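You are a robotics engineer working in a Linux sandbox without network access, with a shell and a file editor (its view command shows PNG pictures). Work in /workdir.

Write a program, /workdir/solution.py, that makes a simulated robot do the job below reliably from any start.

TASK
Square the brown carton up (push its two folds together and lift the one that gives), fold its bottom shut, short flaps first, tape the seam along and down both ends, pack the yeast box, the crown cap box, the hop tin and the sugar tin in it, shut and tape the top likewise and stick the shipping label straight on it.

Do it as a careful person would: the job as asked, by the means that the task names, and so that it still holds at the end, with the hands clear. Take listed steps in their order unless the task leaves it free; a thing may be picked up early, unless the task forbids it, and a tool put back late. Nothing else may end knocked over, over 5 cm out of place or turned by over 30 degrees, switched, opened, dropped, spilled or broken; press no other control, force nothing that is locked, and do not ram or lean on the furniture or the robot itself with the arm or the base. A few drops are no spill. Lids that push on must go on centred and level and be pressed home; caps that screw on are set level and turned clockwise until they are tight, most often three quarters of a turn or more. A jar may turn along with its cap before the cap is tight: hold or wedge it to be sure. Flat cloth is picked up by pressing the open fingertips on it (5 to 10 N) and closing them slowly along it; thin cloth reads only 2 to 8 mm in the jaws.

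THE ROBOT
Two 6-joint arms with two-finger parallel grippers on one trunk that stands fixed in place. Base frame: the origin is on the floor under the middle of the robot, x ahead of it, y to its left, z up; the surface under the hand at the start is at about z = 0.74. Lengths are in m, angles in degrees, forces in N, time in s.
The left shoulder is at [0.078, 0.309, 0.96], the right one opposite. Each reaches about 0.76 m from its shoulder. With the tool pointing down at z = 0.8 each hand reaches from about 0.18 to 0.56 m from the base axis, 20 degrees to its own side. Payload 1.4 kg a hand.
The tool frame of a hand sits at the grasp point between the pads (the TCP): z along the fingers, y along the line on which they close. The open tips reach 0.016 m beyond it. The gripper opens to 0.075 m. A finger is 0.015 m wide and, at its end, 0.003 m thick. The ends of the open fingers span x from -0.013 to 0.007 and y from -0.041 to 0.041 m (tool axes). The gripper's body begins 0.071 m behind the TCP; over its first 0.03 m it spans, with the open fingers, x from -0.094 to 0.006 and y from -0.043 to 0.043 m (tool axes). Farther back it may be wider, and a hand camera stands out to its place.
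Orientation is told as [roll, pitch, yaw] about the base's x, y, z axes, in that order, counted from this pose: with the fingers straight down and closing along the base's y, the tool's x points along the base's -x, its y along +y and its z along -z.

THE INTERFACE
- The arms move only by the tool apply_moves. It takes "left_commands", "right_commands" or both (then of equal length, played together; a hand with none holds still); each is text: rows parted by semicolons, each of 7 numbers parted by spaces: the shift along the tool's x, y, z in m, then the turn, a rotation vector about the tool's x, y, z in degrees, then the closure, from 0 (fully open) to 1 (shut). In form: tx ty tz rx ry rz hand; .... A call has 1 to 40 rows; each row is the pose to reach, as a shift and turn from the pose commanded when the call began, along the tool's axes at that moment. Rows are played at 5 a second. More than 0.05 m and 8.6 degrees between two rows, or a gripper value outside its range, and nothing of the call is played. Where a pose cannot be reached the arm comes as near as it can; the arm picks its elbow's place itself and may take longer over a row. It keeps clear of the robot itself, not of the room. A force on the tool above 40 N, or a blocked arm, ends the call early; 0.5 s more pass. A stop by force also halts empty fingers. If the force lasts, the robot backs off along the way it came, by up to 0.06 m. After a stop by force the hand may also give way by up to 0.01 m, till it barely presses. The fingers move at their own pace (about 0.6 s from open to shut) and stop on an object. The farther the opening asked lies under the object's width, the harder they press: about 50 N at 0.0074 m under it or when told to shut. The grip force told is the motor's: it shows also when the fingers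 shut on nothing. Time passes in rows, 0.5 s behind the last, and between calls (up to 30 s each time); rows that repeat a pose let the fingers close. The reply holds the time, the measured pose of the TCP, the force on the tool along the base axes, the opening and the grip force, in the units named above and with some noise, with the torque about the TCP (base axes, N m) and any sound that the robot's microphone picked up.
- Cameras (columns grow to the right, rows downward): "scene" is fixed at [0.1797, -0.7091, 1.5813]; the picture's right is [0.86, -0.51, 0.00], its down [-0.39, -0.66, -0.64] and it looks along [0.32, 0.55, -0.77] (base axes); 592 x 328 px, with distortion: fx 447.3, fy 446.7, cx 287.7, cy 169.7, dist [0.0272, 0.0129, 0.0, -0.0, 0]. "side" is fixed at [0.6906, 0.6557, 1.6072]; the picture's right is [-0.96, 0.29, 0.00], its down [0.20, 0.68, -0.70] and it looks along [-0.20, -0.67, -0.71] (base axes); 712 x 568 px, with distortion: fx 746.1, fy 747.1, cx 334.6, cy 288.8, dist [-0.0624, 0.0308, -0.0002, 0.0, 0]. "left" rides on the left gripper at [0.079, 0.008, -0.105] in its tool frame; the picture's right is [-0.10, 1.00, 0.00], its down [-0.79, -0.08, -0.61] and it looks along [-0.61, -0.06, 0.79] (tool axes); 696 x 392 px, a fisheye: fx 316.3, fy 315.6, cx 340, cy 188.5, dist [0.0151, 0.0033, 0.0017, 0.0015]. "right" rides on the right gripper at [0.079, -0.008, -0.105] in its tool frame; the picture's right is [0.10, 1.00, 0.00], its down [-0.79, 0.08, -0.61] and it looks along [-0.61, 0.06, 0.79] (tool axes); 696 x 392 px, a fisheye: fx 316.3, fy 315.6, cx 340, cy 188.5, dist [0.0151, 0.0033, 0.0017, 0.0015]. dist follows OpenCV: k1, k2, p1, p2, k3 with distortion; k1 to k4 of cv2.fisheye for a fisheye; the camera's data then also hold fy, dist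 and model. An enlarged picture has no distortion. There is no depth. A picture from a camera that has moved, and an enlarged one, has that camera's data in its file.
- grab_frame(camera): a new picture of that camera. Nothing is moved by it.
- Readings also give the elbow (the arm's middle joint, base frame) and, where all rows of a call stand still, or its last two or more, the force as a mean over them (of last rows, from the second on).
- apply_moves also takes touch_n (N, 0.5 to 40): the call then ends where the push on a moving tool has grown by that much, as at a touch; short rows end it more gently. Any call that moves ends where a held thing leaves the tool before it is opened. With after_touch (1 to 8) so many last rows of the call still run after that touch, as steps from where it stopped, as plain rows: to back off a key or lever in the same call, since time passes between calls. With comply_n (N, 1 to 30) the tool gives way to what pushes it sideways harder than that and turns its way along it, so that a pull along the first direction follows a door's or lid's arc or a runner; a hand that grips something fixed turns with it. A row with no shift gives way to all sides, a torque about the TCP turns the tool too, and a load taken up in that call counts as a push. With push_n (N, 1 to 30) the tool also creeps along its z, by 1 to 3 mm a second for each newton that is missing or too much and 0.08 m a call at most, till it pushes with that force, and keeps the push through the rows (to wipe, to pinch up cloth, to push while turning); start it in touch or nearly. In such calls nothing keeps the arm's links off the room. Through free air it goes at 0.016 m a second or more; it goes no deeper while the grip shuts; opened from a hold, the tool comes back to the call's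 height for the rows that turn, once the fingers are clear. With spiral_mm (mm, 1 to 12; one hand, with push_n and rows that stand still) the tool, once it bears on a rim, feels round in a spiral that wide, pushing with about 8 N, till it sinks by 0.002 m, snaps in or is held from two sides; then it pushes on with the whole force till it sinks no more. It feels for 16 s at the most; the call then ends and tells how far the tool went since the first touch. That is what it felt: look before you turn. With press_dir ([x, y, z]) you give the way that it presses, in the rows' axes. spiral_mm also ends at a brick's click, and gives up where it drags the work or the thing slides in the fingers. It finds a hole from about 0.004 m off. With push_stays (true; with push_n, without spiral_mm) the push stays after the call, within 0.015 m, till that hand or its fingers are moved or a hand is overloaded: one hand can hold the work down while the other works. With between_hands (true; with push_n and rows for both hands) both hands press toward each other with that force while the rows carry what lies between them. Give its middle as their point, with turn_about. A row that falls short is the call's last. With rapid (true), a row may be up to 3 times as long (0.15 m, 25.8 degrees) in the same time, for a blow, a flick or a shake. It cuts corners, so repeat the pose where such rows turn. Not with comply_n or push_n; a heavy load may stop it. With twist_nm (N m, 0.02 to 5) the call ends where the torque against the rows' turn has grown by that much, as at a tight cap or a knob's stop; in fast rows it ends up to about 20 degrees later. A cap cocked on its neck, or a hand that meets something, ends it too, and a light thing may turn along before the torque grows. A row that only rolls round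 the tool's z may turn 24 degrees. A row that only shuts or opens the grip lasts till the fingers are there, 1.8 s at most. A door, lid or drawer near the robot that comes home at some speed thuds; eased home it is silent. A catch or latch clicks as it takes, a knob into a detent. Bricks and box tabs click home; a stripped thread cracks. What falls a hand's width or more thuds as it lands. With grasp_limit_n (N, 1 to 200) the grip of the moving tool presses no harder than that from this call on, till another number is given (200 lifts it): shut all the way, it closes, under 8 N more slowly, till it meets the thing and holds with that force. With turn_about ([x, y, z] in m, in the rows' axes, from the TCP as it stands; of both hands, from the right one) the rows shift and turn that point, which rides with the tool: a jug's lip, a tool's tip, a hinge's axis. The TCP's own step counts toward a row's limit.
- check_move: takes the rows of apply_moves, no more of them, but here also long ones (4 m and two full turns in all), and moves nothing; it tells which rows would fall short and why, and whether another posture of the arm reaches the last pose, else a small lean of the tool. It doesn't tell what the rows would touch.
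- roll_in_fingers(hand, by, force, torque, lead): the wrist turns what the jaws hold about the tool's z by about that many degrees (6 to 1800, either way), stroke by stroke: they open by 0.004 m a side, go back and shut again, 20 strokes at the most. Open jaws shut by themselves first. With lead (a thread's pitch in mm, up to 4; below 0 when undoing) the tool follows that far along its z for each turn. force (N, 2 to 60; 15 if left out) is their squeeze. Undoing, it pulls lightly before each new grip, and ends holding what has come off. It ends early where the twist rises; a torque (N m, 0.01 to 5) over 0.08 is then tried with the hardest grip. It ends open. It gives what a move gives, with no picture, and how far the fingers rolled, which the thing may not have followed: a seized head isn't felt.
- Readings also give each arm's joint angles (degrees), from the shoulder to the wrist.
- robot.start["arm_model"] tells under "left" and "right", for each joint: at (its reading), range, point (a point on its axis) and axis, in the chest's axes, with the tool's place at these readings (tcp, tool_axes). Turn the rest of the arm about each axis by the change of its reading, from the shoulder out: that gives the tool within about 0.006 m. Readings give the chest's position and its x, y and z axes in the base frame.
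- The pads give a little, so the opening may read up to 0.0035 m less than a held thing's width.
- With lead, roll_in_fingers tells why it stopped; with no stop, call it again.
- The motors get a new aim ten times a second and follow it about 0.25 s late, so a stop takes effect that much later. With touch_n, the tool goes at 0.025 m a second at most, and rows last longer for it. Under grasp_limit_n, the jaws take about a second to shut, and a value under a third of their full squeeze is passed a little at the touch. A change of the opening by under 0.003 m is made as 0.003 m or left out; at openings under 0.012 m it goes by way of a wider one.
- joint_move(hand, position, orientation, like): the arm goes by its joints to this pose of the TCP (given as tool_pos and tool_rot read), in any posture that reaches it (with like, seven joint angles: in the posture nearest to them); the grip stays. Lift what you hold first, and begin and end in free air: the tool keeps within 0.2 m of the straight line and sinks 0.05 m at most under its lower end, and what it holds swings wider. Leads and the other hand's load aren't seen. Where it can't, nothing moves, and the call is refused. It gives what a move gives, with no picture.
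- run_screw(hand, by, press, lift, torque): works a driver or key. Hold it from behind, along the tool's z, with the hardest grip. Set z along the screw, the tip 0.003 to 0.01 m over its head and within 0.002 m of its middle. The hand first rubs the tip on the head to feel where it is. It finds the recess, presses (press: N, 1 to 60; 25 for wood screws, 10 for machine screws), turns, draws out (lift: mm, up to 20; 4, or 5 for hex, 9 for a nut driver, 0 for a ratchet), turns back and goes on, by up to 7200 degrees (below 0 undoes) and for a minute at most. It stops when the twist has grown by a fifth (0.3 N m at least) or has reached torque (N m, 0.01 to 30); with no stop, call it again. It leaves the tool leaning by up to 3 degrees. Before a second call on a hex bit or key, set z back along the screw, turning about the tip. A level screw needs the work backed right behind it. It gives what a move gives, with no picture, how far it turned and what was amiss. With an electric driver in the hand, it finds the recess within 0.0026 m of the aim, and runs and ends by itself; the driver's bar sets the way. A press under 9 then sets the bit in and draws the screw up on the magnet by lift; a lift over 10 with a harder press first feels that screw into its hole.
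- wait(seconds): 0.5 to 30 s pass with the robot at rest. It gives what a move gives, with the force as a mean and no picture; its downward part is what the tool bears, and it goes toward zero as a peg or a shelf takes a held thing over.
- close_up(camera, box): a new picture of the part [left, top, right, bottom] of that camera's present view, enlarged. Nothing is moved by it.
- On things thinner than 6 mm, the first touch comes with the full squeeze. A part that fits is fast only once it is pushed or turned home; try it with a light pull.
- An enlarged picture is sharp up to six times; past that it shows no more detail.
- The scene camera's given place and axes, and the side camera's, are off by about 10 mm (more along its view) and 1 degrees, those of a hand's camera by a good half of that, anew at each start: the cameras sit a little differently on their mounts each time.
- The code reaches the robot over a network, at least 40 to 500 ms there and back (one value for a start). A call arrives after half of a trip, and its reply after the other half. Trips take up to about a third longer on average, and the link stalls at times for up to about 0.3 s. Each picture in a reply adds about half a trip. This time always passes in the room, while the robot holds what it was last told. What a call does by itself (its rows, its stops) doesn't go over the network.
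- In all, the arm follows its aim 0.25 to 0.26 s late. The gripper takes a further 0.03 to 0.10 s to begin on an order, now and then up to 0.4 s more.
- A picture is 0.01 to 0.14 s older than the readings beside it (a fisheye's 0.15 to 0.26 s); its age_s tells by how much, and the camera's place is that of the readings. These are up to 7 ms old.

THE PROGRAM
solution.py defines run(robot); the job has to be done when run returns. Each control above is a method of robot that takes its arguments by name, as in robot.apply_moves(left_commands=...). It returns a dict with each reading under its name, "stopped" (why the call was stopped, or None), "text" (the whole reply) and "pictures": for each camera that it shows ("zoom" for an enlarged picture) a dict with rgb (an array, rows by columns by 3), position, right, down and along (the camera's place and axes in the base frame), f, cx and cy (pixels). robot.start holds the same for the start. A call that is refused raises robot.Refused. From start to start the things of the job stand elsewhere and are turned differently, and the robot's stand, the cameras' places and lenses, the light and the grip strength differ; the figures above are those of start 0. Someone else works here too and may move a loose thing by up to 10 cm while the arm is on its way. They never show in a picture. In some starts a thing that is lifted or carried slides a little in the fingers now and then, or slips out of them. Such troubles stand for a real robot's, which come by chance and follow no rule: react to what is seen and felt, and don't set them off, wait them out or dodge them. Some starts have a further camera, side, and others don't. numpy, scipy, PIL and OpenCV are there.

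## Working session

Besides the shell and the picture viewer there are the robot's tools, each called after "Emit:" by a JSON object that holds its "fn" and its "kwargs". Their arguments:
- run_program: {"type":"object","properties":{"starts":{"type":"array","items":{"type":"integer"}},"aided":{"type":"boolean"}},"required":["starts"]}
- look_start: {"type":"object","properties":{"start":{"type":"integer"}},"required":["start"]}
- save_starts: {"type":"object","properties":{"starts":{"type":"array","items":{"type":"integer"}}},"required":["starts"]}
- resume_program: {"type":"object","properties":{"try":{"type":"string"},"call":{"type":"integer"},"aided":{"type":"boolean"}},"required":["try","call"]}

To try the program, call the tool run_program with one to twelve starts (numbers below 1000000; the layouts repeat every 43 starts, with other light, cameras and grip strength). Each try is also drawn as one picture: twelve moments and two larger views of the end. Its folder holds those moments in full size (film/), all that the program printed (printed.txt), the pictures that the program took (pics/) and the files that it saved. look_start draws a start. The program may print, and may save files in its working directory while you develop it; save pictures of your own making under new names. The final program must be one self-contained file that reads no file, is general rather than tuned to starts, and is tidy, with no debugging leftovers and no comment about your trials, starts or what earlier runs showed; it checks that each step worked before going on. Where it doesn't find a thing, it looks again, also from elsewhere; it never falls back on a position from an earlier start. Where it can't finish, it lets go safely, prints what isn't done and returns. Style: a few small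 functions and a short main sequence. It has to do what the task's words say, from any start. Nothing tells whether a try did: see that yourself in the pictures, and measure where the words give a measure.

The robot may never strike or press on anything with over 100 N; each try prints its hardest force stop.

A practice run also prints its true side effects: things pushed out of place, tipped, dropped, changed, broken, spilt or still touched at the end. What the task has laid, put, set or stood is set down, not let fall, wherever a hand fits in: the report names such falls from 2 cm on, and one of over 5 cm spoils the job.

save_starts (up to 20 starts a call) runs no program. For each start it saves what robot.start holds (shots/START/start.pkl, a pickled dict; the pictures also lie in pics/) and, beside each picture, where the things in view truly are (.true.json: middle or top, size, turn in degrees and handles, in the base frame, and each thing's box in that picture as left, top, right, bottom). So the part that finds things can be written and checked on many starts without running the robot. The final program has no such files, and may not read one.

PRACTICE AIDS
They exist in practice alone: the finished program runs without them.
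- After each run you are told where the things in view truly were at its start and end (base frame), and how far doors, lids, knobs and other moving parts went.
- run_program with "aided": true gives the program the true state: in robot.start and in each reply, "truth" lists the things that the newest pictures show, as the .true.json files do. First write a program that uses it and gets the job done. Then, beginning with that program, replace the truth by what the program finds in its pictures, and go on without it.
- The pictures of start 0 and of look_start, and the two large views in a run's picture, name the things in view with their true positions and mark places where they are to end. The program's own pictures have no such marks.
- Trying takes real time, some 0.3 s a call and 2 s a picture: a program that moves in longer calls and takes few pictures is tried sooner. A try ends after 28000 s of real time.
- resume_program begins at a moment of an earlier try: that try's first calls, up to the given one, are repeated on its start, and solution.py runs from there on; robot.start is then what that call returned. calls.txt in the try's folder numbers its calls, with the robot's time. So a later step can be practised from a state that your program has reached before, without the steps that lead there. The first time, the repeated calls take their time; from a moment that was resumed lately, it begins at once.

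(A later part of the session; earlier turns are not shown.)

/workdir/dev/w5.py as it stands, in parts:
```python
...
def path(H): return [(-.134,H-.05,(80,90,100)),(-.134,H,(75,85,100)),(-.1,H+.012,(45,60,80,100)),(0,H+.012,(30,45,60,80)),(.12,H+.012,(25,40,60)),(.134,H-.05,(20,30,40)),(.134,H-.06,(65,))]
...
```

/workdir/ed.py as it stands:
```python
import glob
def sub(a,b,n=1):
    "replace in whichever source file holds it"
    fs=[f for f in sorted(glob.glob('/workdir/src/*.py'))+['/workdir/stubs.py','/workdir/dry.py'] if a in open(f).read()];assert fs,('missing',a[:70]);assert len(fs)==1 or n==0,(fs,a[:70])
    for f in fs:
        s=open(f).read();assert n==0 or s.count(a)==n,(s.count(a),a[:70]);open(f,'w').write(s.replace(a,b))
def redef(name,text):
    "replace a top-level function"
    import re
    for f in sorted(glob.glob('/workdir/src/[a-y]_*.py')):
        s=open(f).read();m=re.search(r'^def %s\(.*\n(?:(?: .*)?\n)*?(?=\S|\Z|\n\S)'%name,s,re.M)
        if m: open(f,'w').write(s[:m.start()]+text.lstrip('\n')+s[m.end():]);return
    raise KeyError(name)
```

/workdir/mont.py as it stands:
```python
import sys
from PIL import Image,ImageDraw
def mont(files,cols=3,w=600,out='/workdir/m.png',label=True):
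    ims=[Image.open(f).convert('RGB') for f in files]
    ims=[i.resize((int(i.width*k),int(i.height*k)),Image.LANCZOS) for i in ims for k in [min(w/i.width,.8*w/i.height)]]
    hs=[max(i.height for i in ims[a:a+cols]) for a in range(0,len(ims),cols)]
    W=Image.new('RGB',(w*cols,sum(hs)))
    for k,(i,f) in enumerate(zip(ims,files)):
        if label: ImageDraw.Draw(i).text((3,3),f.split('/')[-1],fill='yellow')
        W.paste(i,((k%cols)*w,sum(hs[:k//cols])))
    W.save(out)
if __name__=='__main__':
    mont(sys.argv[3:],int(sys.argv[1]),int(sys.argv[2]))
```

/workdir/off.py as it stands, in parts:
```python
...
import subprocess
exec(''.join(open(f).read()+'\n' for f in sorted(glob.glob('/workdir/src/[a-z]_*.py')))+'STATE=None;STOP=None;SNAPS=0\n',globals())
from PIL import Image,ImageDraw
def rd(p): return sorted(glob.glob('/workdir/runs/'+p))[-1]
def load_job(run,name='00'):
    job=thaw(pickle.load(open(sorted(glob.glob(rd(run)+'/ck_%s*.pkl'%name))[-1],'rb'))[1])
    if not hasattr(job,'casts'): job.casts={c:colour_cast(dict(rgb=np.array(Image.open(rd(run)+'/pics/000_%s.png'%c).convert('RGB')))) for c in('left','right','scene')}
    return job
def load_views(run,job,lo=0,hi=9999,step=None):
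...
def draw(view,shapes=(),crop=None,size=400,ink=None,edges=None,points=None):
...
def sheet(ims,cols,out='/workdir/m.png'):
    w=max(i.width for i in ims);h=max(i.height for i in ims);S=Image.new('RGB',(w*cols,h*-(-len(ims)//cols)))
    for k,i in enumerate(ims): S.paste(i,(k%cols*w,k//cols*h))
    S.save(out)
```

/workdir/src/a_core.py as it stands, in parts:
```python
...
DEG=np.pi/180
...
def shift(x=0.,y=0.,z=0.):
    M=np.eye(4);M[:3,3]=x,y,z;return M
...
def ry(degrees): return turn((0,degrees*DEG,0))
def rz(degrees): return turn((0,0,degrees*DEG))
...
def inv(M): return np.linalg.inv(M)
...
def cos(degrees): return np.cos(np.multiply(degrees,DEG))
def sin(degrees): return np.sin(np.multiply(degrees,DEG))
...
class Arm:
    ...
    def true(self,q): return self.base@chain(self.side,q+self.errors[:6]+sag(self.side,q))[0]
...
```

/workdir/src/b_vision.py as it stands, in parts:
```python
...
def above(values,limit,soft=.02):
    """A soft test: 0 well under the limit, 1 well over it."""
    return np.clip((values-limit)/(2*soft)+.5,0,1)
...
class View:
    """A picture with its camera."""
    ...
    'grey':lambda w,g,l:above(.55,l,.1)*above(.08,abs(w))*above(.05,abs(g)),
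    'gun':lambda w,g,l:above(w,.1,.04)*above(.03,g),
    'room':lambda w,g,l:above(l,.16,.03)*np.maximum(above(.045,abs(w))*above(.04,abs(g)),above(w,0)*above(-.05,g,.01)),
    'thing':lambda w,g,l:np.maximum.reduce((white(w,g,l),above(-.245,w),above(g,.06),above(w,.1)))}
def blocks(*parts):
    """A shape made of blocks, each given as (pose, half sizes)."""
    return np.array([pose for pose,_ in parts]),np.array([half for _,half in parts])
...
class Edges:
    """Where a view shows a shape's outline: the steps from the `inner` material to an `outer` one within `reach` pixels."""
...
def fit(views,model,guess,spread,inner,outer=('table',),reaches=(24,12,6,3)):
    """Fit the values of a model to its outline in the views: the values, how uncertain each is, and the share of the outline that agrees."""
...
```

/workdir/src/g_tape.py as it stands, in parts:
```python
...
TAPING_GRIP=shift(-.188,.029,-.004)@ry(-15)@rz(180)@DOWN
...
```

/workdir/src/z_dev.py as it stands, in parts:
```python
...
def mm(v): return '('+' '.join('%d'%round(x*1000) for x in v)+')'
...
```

```bash
cd /workdir; cat > /tmp/e.py <<'E'
import sys;sys.path.insert(0,'/workdir')
from ed import *
sub("""    'gun':lambda w,g,l:above(w,.1,.04)*above(.03,g),
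""","""    'gun':lambda w,g,l:above(w,.1,.04)*above(.03,g),
    'vivid':lambda w,g,l:above(w,.2,.05),
    'dull':lambda w,g,l:above(.2,w,.05),
""")
E
python3 /tmp/e.py; cat > /tmp/t.py <<'E'
import sys;sys.path.insert(0,'/workdir')
from off import *
def slid(v): return shift(-.19+v[0],0,v[1])@ry(v[2])@shift(.19)
def front(G): return blocks((G@shift(-.184,.029),(.015,.011,.015)),*[(G@shift(-.104,.056)@rz(a),(.053*np.cos(7.5*DEG),.053*np.sin(7.5*DEG),.024)) for a in range(0,180,15)])
ims=[]
for s in(63,85,43,71,56,78):
    run='069_start%d'%s;job=load_job(run);v0=[v for v in load_views(run,job,0,6) if v.arm is job.right][0];arm=job.right
    G=arm.true(v0.q)@inv(TAPING_GRIP)
    for f in sorted(glob.glob(rd(run)+'/s*_far.jpg'))[::2]:
        n=int(f.split('/s')[-1][:3])
        for f in glob.glob(rd(run)+'/s%03d*'%(n-4))+[f]:
            v=View(dict(v0.picture,rgb=np.array(Image.open(f))),job.casts['right'],v0.pose,arm,v0.q);t=time.time()
            x,unsure,agree=fit([v],lambda x:front(G@slid(x)),(0,0,0),(.01,.01,6),'vivid',('dull',),(40,20,10,4))
            print(s,f.split('/')[-1][:4],f[-8:-4],mm(x[:2]),'%.1f'%x[2],'roller',(slid(x)[[0,2],3]*1000).round(1),(unsure*(1000,1000,1)).round(1),'%.2f %.1fs'%(agree,time.time()-t))
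            if s in(63,85) and n>400: ims.append(draw(v,[front(G@slid(x))][:0],size=480,edges=Edges(v,front(G@slid(x)),'vivid',('dull',),4)))
sheet(ims,2)
E
python3 /tmp/t.py
```

```text
63 s201 pped (5 -4) -4.1 roller [4.3 9.8] [0.6 2.1 1.3] 0.75 0.1s
63 s205 _far (6 -3) -2.1 roller [5.8 4. ] [0.7 2.9 2. ] 0.74 0.0s
63 s403 pped (5 -4) -4.0 roller [4.4 8.9] [0.6 2.1 1.3] 0.73 0.0s
63 s407 _far (12 -14) -1.9 roller [11.6 -8.1] [0.5 2.2 1.2] 0.80 0.0s
85 s217 pped (8 -4) -4.6 roller [ 7.2 11.9] [0.6 2.1 1.1] 0.66 0.0s
85 s221 _far (6 -5) -2.5 roller [6.2 3.8] [0.7 1.8 1.5] 0.61 0.0s
85 s415 pped (5 -1) -4.7 roller [ 4.5 14.2] [0.5 1.9 1. ] 0.63 0.0s
85 s419 _far (8 -6) -5.3 roller [ 7.1 11.2] [0.6 1.8 1.2] 0.78 0.0s
43 s221 pped (1 -7) -3.2 roller [1.  3.9] [0.7 2.  1.6] 0.74 0.0s
43 s225 _far (2 -6) -4.0 roller [1.2 6.7] [0.5 1.7 1.2] 0.80 0.0s
43 s419 pped (2 -6) -3.1 roller [1.4 3.7] [0.7 2.1 1.7] 0.72 0.0s
43 s423 _far (2 -7) -3.9 roller [1.4 6.2] [0.5 1.7 1.1] 0.78 0.0s
71 s231 pped (2 -4) -3.0 roller [1.5 6.1] [0.6 2.1 1.1] 0.68 0.1s
71 s235 _far (2 -4) -3.5 roller [1.9 8.2] [0.6 2.5 1.8] 0.75 0.1s
71 s426 pped (2 -5) -3.4 roller [2.1 6.6] [0.7 2.2 1.1] 0.67 0.1s
71 s430 _far (2 -3) -1.9 roller [2.  3.4] [0.7 2.7 2. ] 0.68 0.1s
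56 s188 pped (6 -6) -4.2 roller [5.3 8.3] [0.7 2.1 1.5] 0.68 0.1s
56 s192 _far (6 -5) -4.1 roller [5.4 8.8] [0.7 2.1 1.6] 0.68 0.1s
78 s205 pped (1 -7) -3.4 roller [0.5 4.8] [0.6 2.1 1.2] 0.70 0.1s
78 s209 _far (1 -7) -4.0 roller [0.4 5.9] [0.5 1.8 1.1] 0.75 0.1s
78 s399 pped (3 -5) -4.3 roller [2.1 9. ] [0.6 1.9 1.2] 0.70 0.1s
78 s403 _far (3 -5) -4.1 roller [2.1 8.5] [0.5 2.  1.2] 0.75 0.1s
```

View /workdir/m.png

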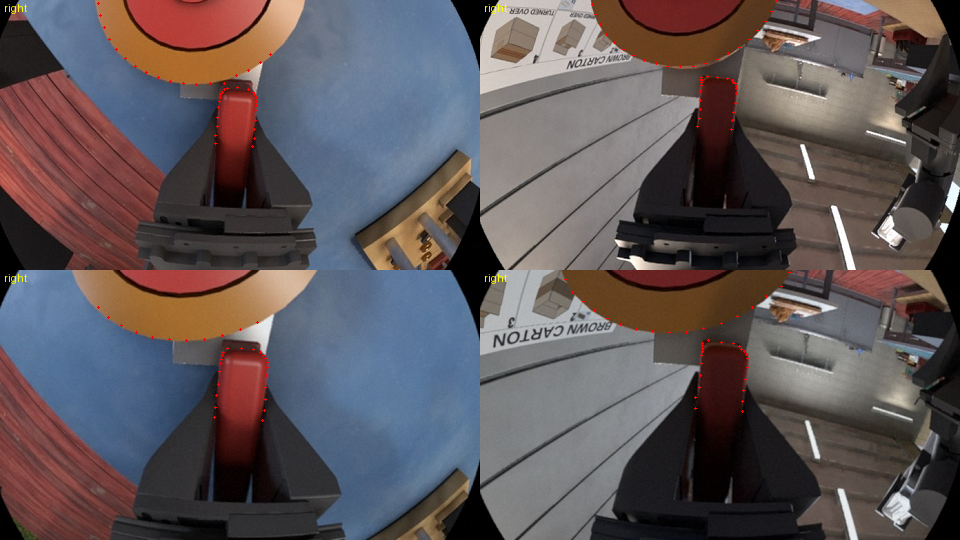

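```bash
cd /workdir; cat > /tmp/t.py <<'E'
import sys;sys.path.insert(0,'/workdir')
from off import *
def roll(G,n=15): return blocks(*[(G@shift(-.104,.056)@rz(a),(.053*np.cos(n/2*DEG),.053*np.sin(n/2*DEG),.024)) for a in range(0,180,n)])
def handle(G): return blocks((G@shift(-.184,.029),(.015,.011,.015)))
for s in(63,85,43,71,56,78):
    run='069_start%d'%s;job=load_job(run);v0=[v for v in load_views(run,job,0,6) if v.arm is job.right][0];arm=job.right
    G=arm.true(v0.q)@inv(TAPING_GRIP)
    for f in sorted(glob.glob(rd(run)+'/s*_far.jpg'))[::2]:
        n=int(f.split('/s')[-1][:3]);X=[]
        for f in glob.glob(rd(run)+'/s%03d*'%(n-4))+[f]:
            v=View(dict(v0.picture,rgb=np.array(Image.open(f))),job.casts['right'],v0.pose,arm,v0.q)
            x,unsure,agree=fit([v],lambda x:roll(G@shift(*x),10),(0,0,0),(.01,.003,.01),'vivid',('dull',),(40,20,10,4))
            x2,u2,a2=fit([v],lambda x:blocks((handle(G@shift(*x))[0][0],(.015,.011,.015))),x,(.01,.001,.0001),'vivid',('dull',),(20,10,4))
            X.append((x,x2-x,agree))
        print(s,n,'base',(X[0][0]*1000).round(1),'slip',((X[1][0]-X[0][0])*1000).round(1),'handle',((X[1][1]-X[0][1])*1000).round(1)[0],(unsure*1000).round(1),'%.2f %.2f'%(X[0][2],X[1][2]))
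E
python3 /tmp/t.py
```

```text
63 205 base [ 3.1  1.  -1.2] slip [ 2.2 -0.5 -0.2] handle -1.0 [0.6 0.4 1.7] 0.52 0.67
63 407 base [ 3.3  1.4 -2.1] slip [  8.   -0.8 -10.2] handle -1.6 [0.7 0.5 2.5] 0.56 0.65
85 221 base [ 5.  -0.7 -4.3] slip [ 0.5 -1.   4.7] handle -1.1 [0.5 0.5 1.7] 0.42 0.62
85 419 base [ 2.6  0.3 -1.2] slip [ 3.2 -1.1 -0.4] handle -1.4 [0.5 0.5 1.8] 0.40 0.62
43 225 base [-0.1  0.4 -4.6] slip [ 0.8 -0.8  3.2] handle -1.8 [0.5 0.5 1.5] 0.50 0.65
43 423 base [ 0.3  0.3 -4.9] slip [ 0.5 -0.6  2.8] handle -0.9 [0.6 0.6 1.7] 0.52 0.65
71 235 base [ 0.2  0.9 -3.5] slip [ 0.9 -0.5  3.3] handle -0.6 [0.6 0.4 1.5] 0.48 0.58
71 430 base [ 1.   0.6 -2.9] slip [ 0.7 -0.5  2.1] handle -3.1 [0.7 0.4 1.5] 0.41 0.58
56 192 base [ 4.   0.7 -3.7] slip [ 0.2 -0.3  1.6] handle -0.3 [0.5 0.6 1.9] 0.43 0.62
78 209 base [-0.5 -0.4 -3.3] slip [ 0.3 -0.2  1.8] handle -0.7 [0.5 0.5 1.7] 0.48 0.65
78 403 base [ 0.6  0.6 -3.5] slip [ 0.4 -0.4  2.1] handle -0.8 [0.5 0.5 1.6] 0.43 0.65
```

```bash
cd /workdir; for p in 'moved (55 -51)' 'moved (20 -44)'; do f=$(grep -l "$p" runs/069*/log.txt); echo $f; grep -B9 -A3 "$p" $f | sed -E 's/ q\([^)]*\)//g; s/  */ /g' | cut -c1-150; done; cat stubs.py
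```

```text
runs/069_start71/log.txt
[51 72s] play 5 {'grasp_limit_n': 200} L (379 269 840) e(-2 2 -3) 1deg F(0 -1 0) g75.0
[52 72s] find sugar tin [0.77] 0.77 (377 270) (0) moved (-3 0) ERR (1 2) -26 
[52 72s] grip yeast box None
[52 72s] rake 0.033941125496954286 (6 32 29) [ 0.654 -0.27 -0.707]
[53 76s] play 14 L (707 33 804) e(1 2 5) 0deg F(-3 0 1) g34.0
[54 76s] find yeast box [0.49] 0.49 (735 22) (84) moved (-2 1) ERR (0 2) 1 
[55 80s] play 18 L (637 95 764) e(17 -15 23) 5deg F(5 -3 1) g33.8
[56 80s] snap s056_clear_bench_raked bw178 lw2
[57 82s] play 4 L (636 97 838) e(-1 1 -6) 0deg F(4 0 -1) g34.0
[58 82s] find yeast box [0.09] 0.66 (722 46) (83) moved (55 -51) ERR (2 3) 1 
[58 82s] grip yeast box None
[58 82s] rake 0.033941125496954286 (11 31 29) [ 0.66 -0.254 -0.707]
[59 88s] play 27 L (694 60 803) e(1 0 4) 0deg F(1 0 1) g34.0
runs/069_start85/log.txt
[28 34s] play 4 R (290 -260 1071) e(0 0 1) 0deg F(-1 0 1) g75.0
[28 34s] grip crown cap box (0, 0, 0)
[29 36s] play 8 L (309 169 848) e(-1 0 3) 0deg F(1 -1 1) g75.0
[30 36s] find crown cap box [0.87] 0.87 (313 168) (-39) moved (1 1) ERR (0 2) -0 
[31 38s] play 5 L (311 169 792) e(0 -1 16) 0deg F(-1 1 10) g75.0
[32 44s] play 6 {'grasp_limit_n': 20} L (311 168 791) e(1 -2 17) 0deg F(-1 0 12) g0.0
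[33 47s] play 4 {'grasp_limit_n': 200} L (310 170 843) e(-1 1 -2) 0deg F(-1 0 -4) g74.5
[33 47s] grip crown cap box (0, 0, 0)
[34 48s] play 4 L (310 169 849) e(-1 0 4) 0deg F(1 0 1) g74.5
[35 48s] find crown cap box [0.0] 0.84 (333 124) (-38) moved (20 -44) ERR (-1 1) 0 
[35 48s] grip crown cap box (0, 0, 0)
[36 50s] play 5 L (330 126 846) e(0 1 1) 0deg F(0 0 1) g74.5
[37 50s] find crown cap box [0.84] 0.84 (332 123) (-38) moved (-1 -1) ERR (-1 0) 0 
N['need']=lambda c,w:c or not any(k in str(w) for k in('no room','no way')) or warn(w,-1)
def obstacles(job,W):
    if not job.table or job.gun_home is None: return {}
    o={'card':tuple(a[:1] for a in job.clutter()),'feeder':job.label.feeder()}
    if job.carton.stance is not N['FLAT'] and 'fold_' not in N['Dev'].step: o['carton']=job.carton.shape(job.carton.values)
    if job.gun.grip is None: o['gun']=job.gun.shape(job.gun.values)
    o.update({g.name:g.shape(g.values) for g in job.goods if g in job.loose})
    return o
N['obstacles']=obstacles
if not LOOK:
    class V:
        def __init__(s,picture,pose,arm=None,q=None): s.pose,s.arm,s.q=pose,arm,q
        def see(s,c,p): return np.zeros(len(p))
    N['View']=V
    def calibrate(job,views,carton): carton.values=np.r_[W['flat'],2,0,0,0,0];return 1
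    def find(thing,views,table=None):
        if thing.values is None: thing.values=np.array(W[thing.name.replace('tape ','')],float)
        return True
    N['Thing'].find=find;N.update(calibrate=calibrate,table_edges=lambda v:N['Table'](*np.subtract(W['edges'],.01)))
    grip=N['Body'].grip
    def fake_grip(job,arm,limit=200):
        grip(job,arm,limit);return .051 if limit==20 else .02 if N['Dev'].step in('tape_seam','return_gun') else .008
    N['Body'].grip=fake_grip
    rake=N['rake']
    def counted(job,good): warn('rake '+good.name,1);rake(job,good)
    N['rake']=counted
    store=N['store']
    def stored(job,good):
        store(job,good);warn('store '+good.name[:5],'%d,%d,%d'%(*good.values[:2]*100,good.values[2]))
    if 'v' in __import__('sys').argv: N['store']=stored
```

```bash
cd /workdir/runs; python3 /workdir/mont.py 4 348 069_start43/*packed* 069_start71/*packed* 069_start85/*packed* 069_start43/*hanging* 069_start71/*hanging* $(ls 069_start71/v*left.png | sort -V | tail -1) $(ls 069_start71/v*right.png | sort -V | tail -1)
```

```text
(no output)
```

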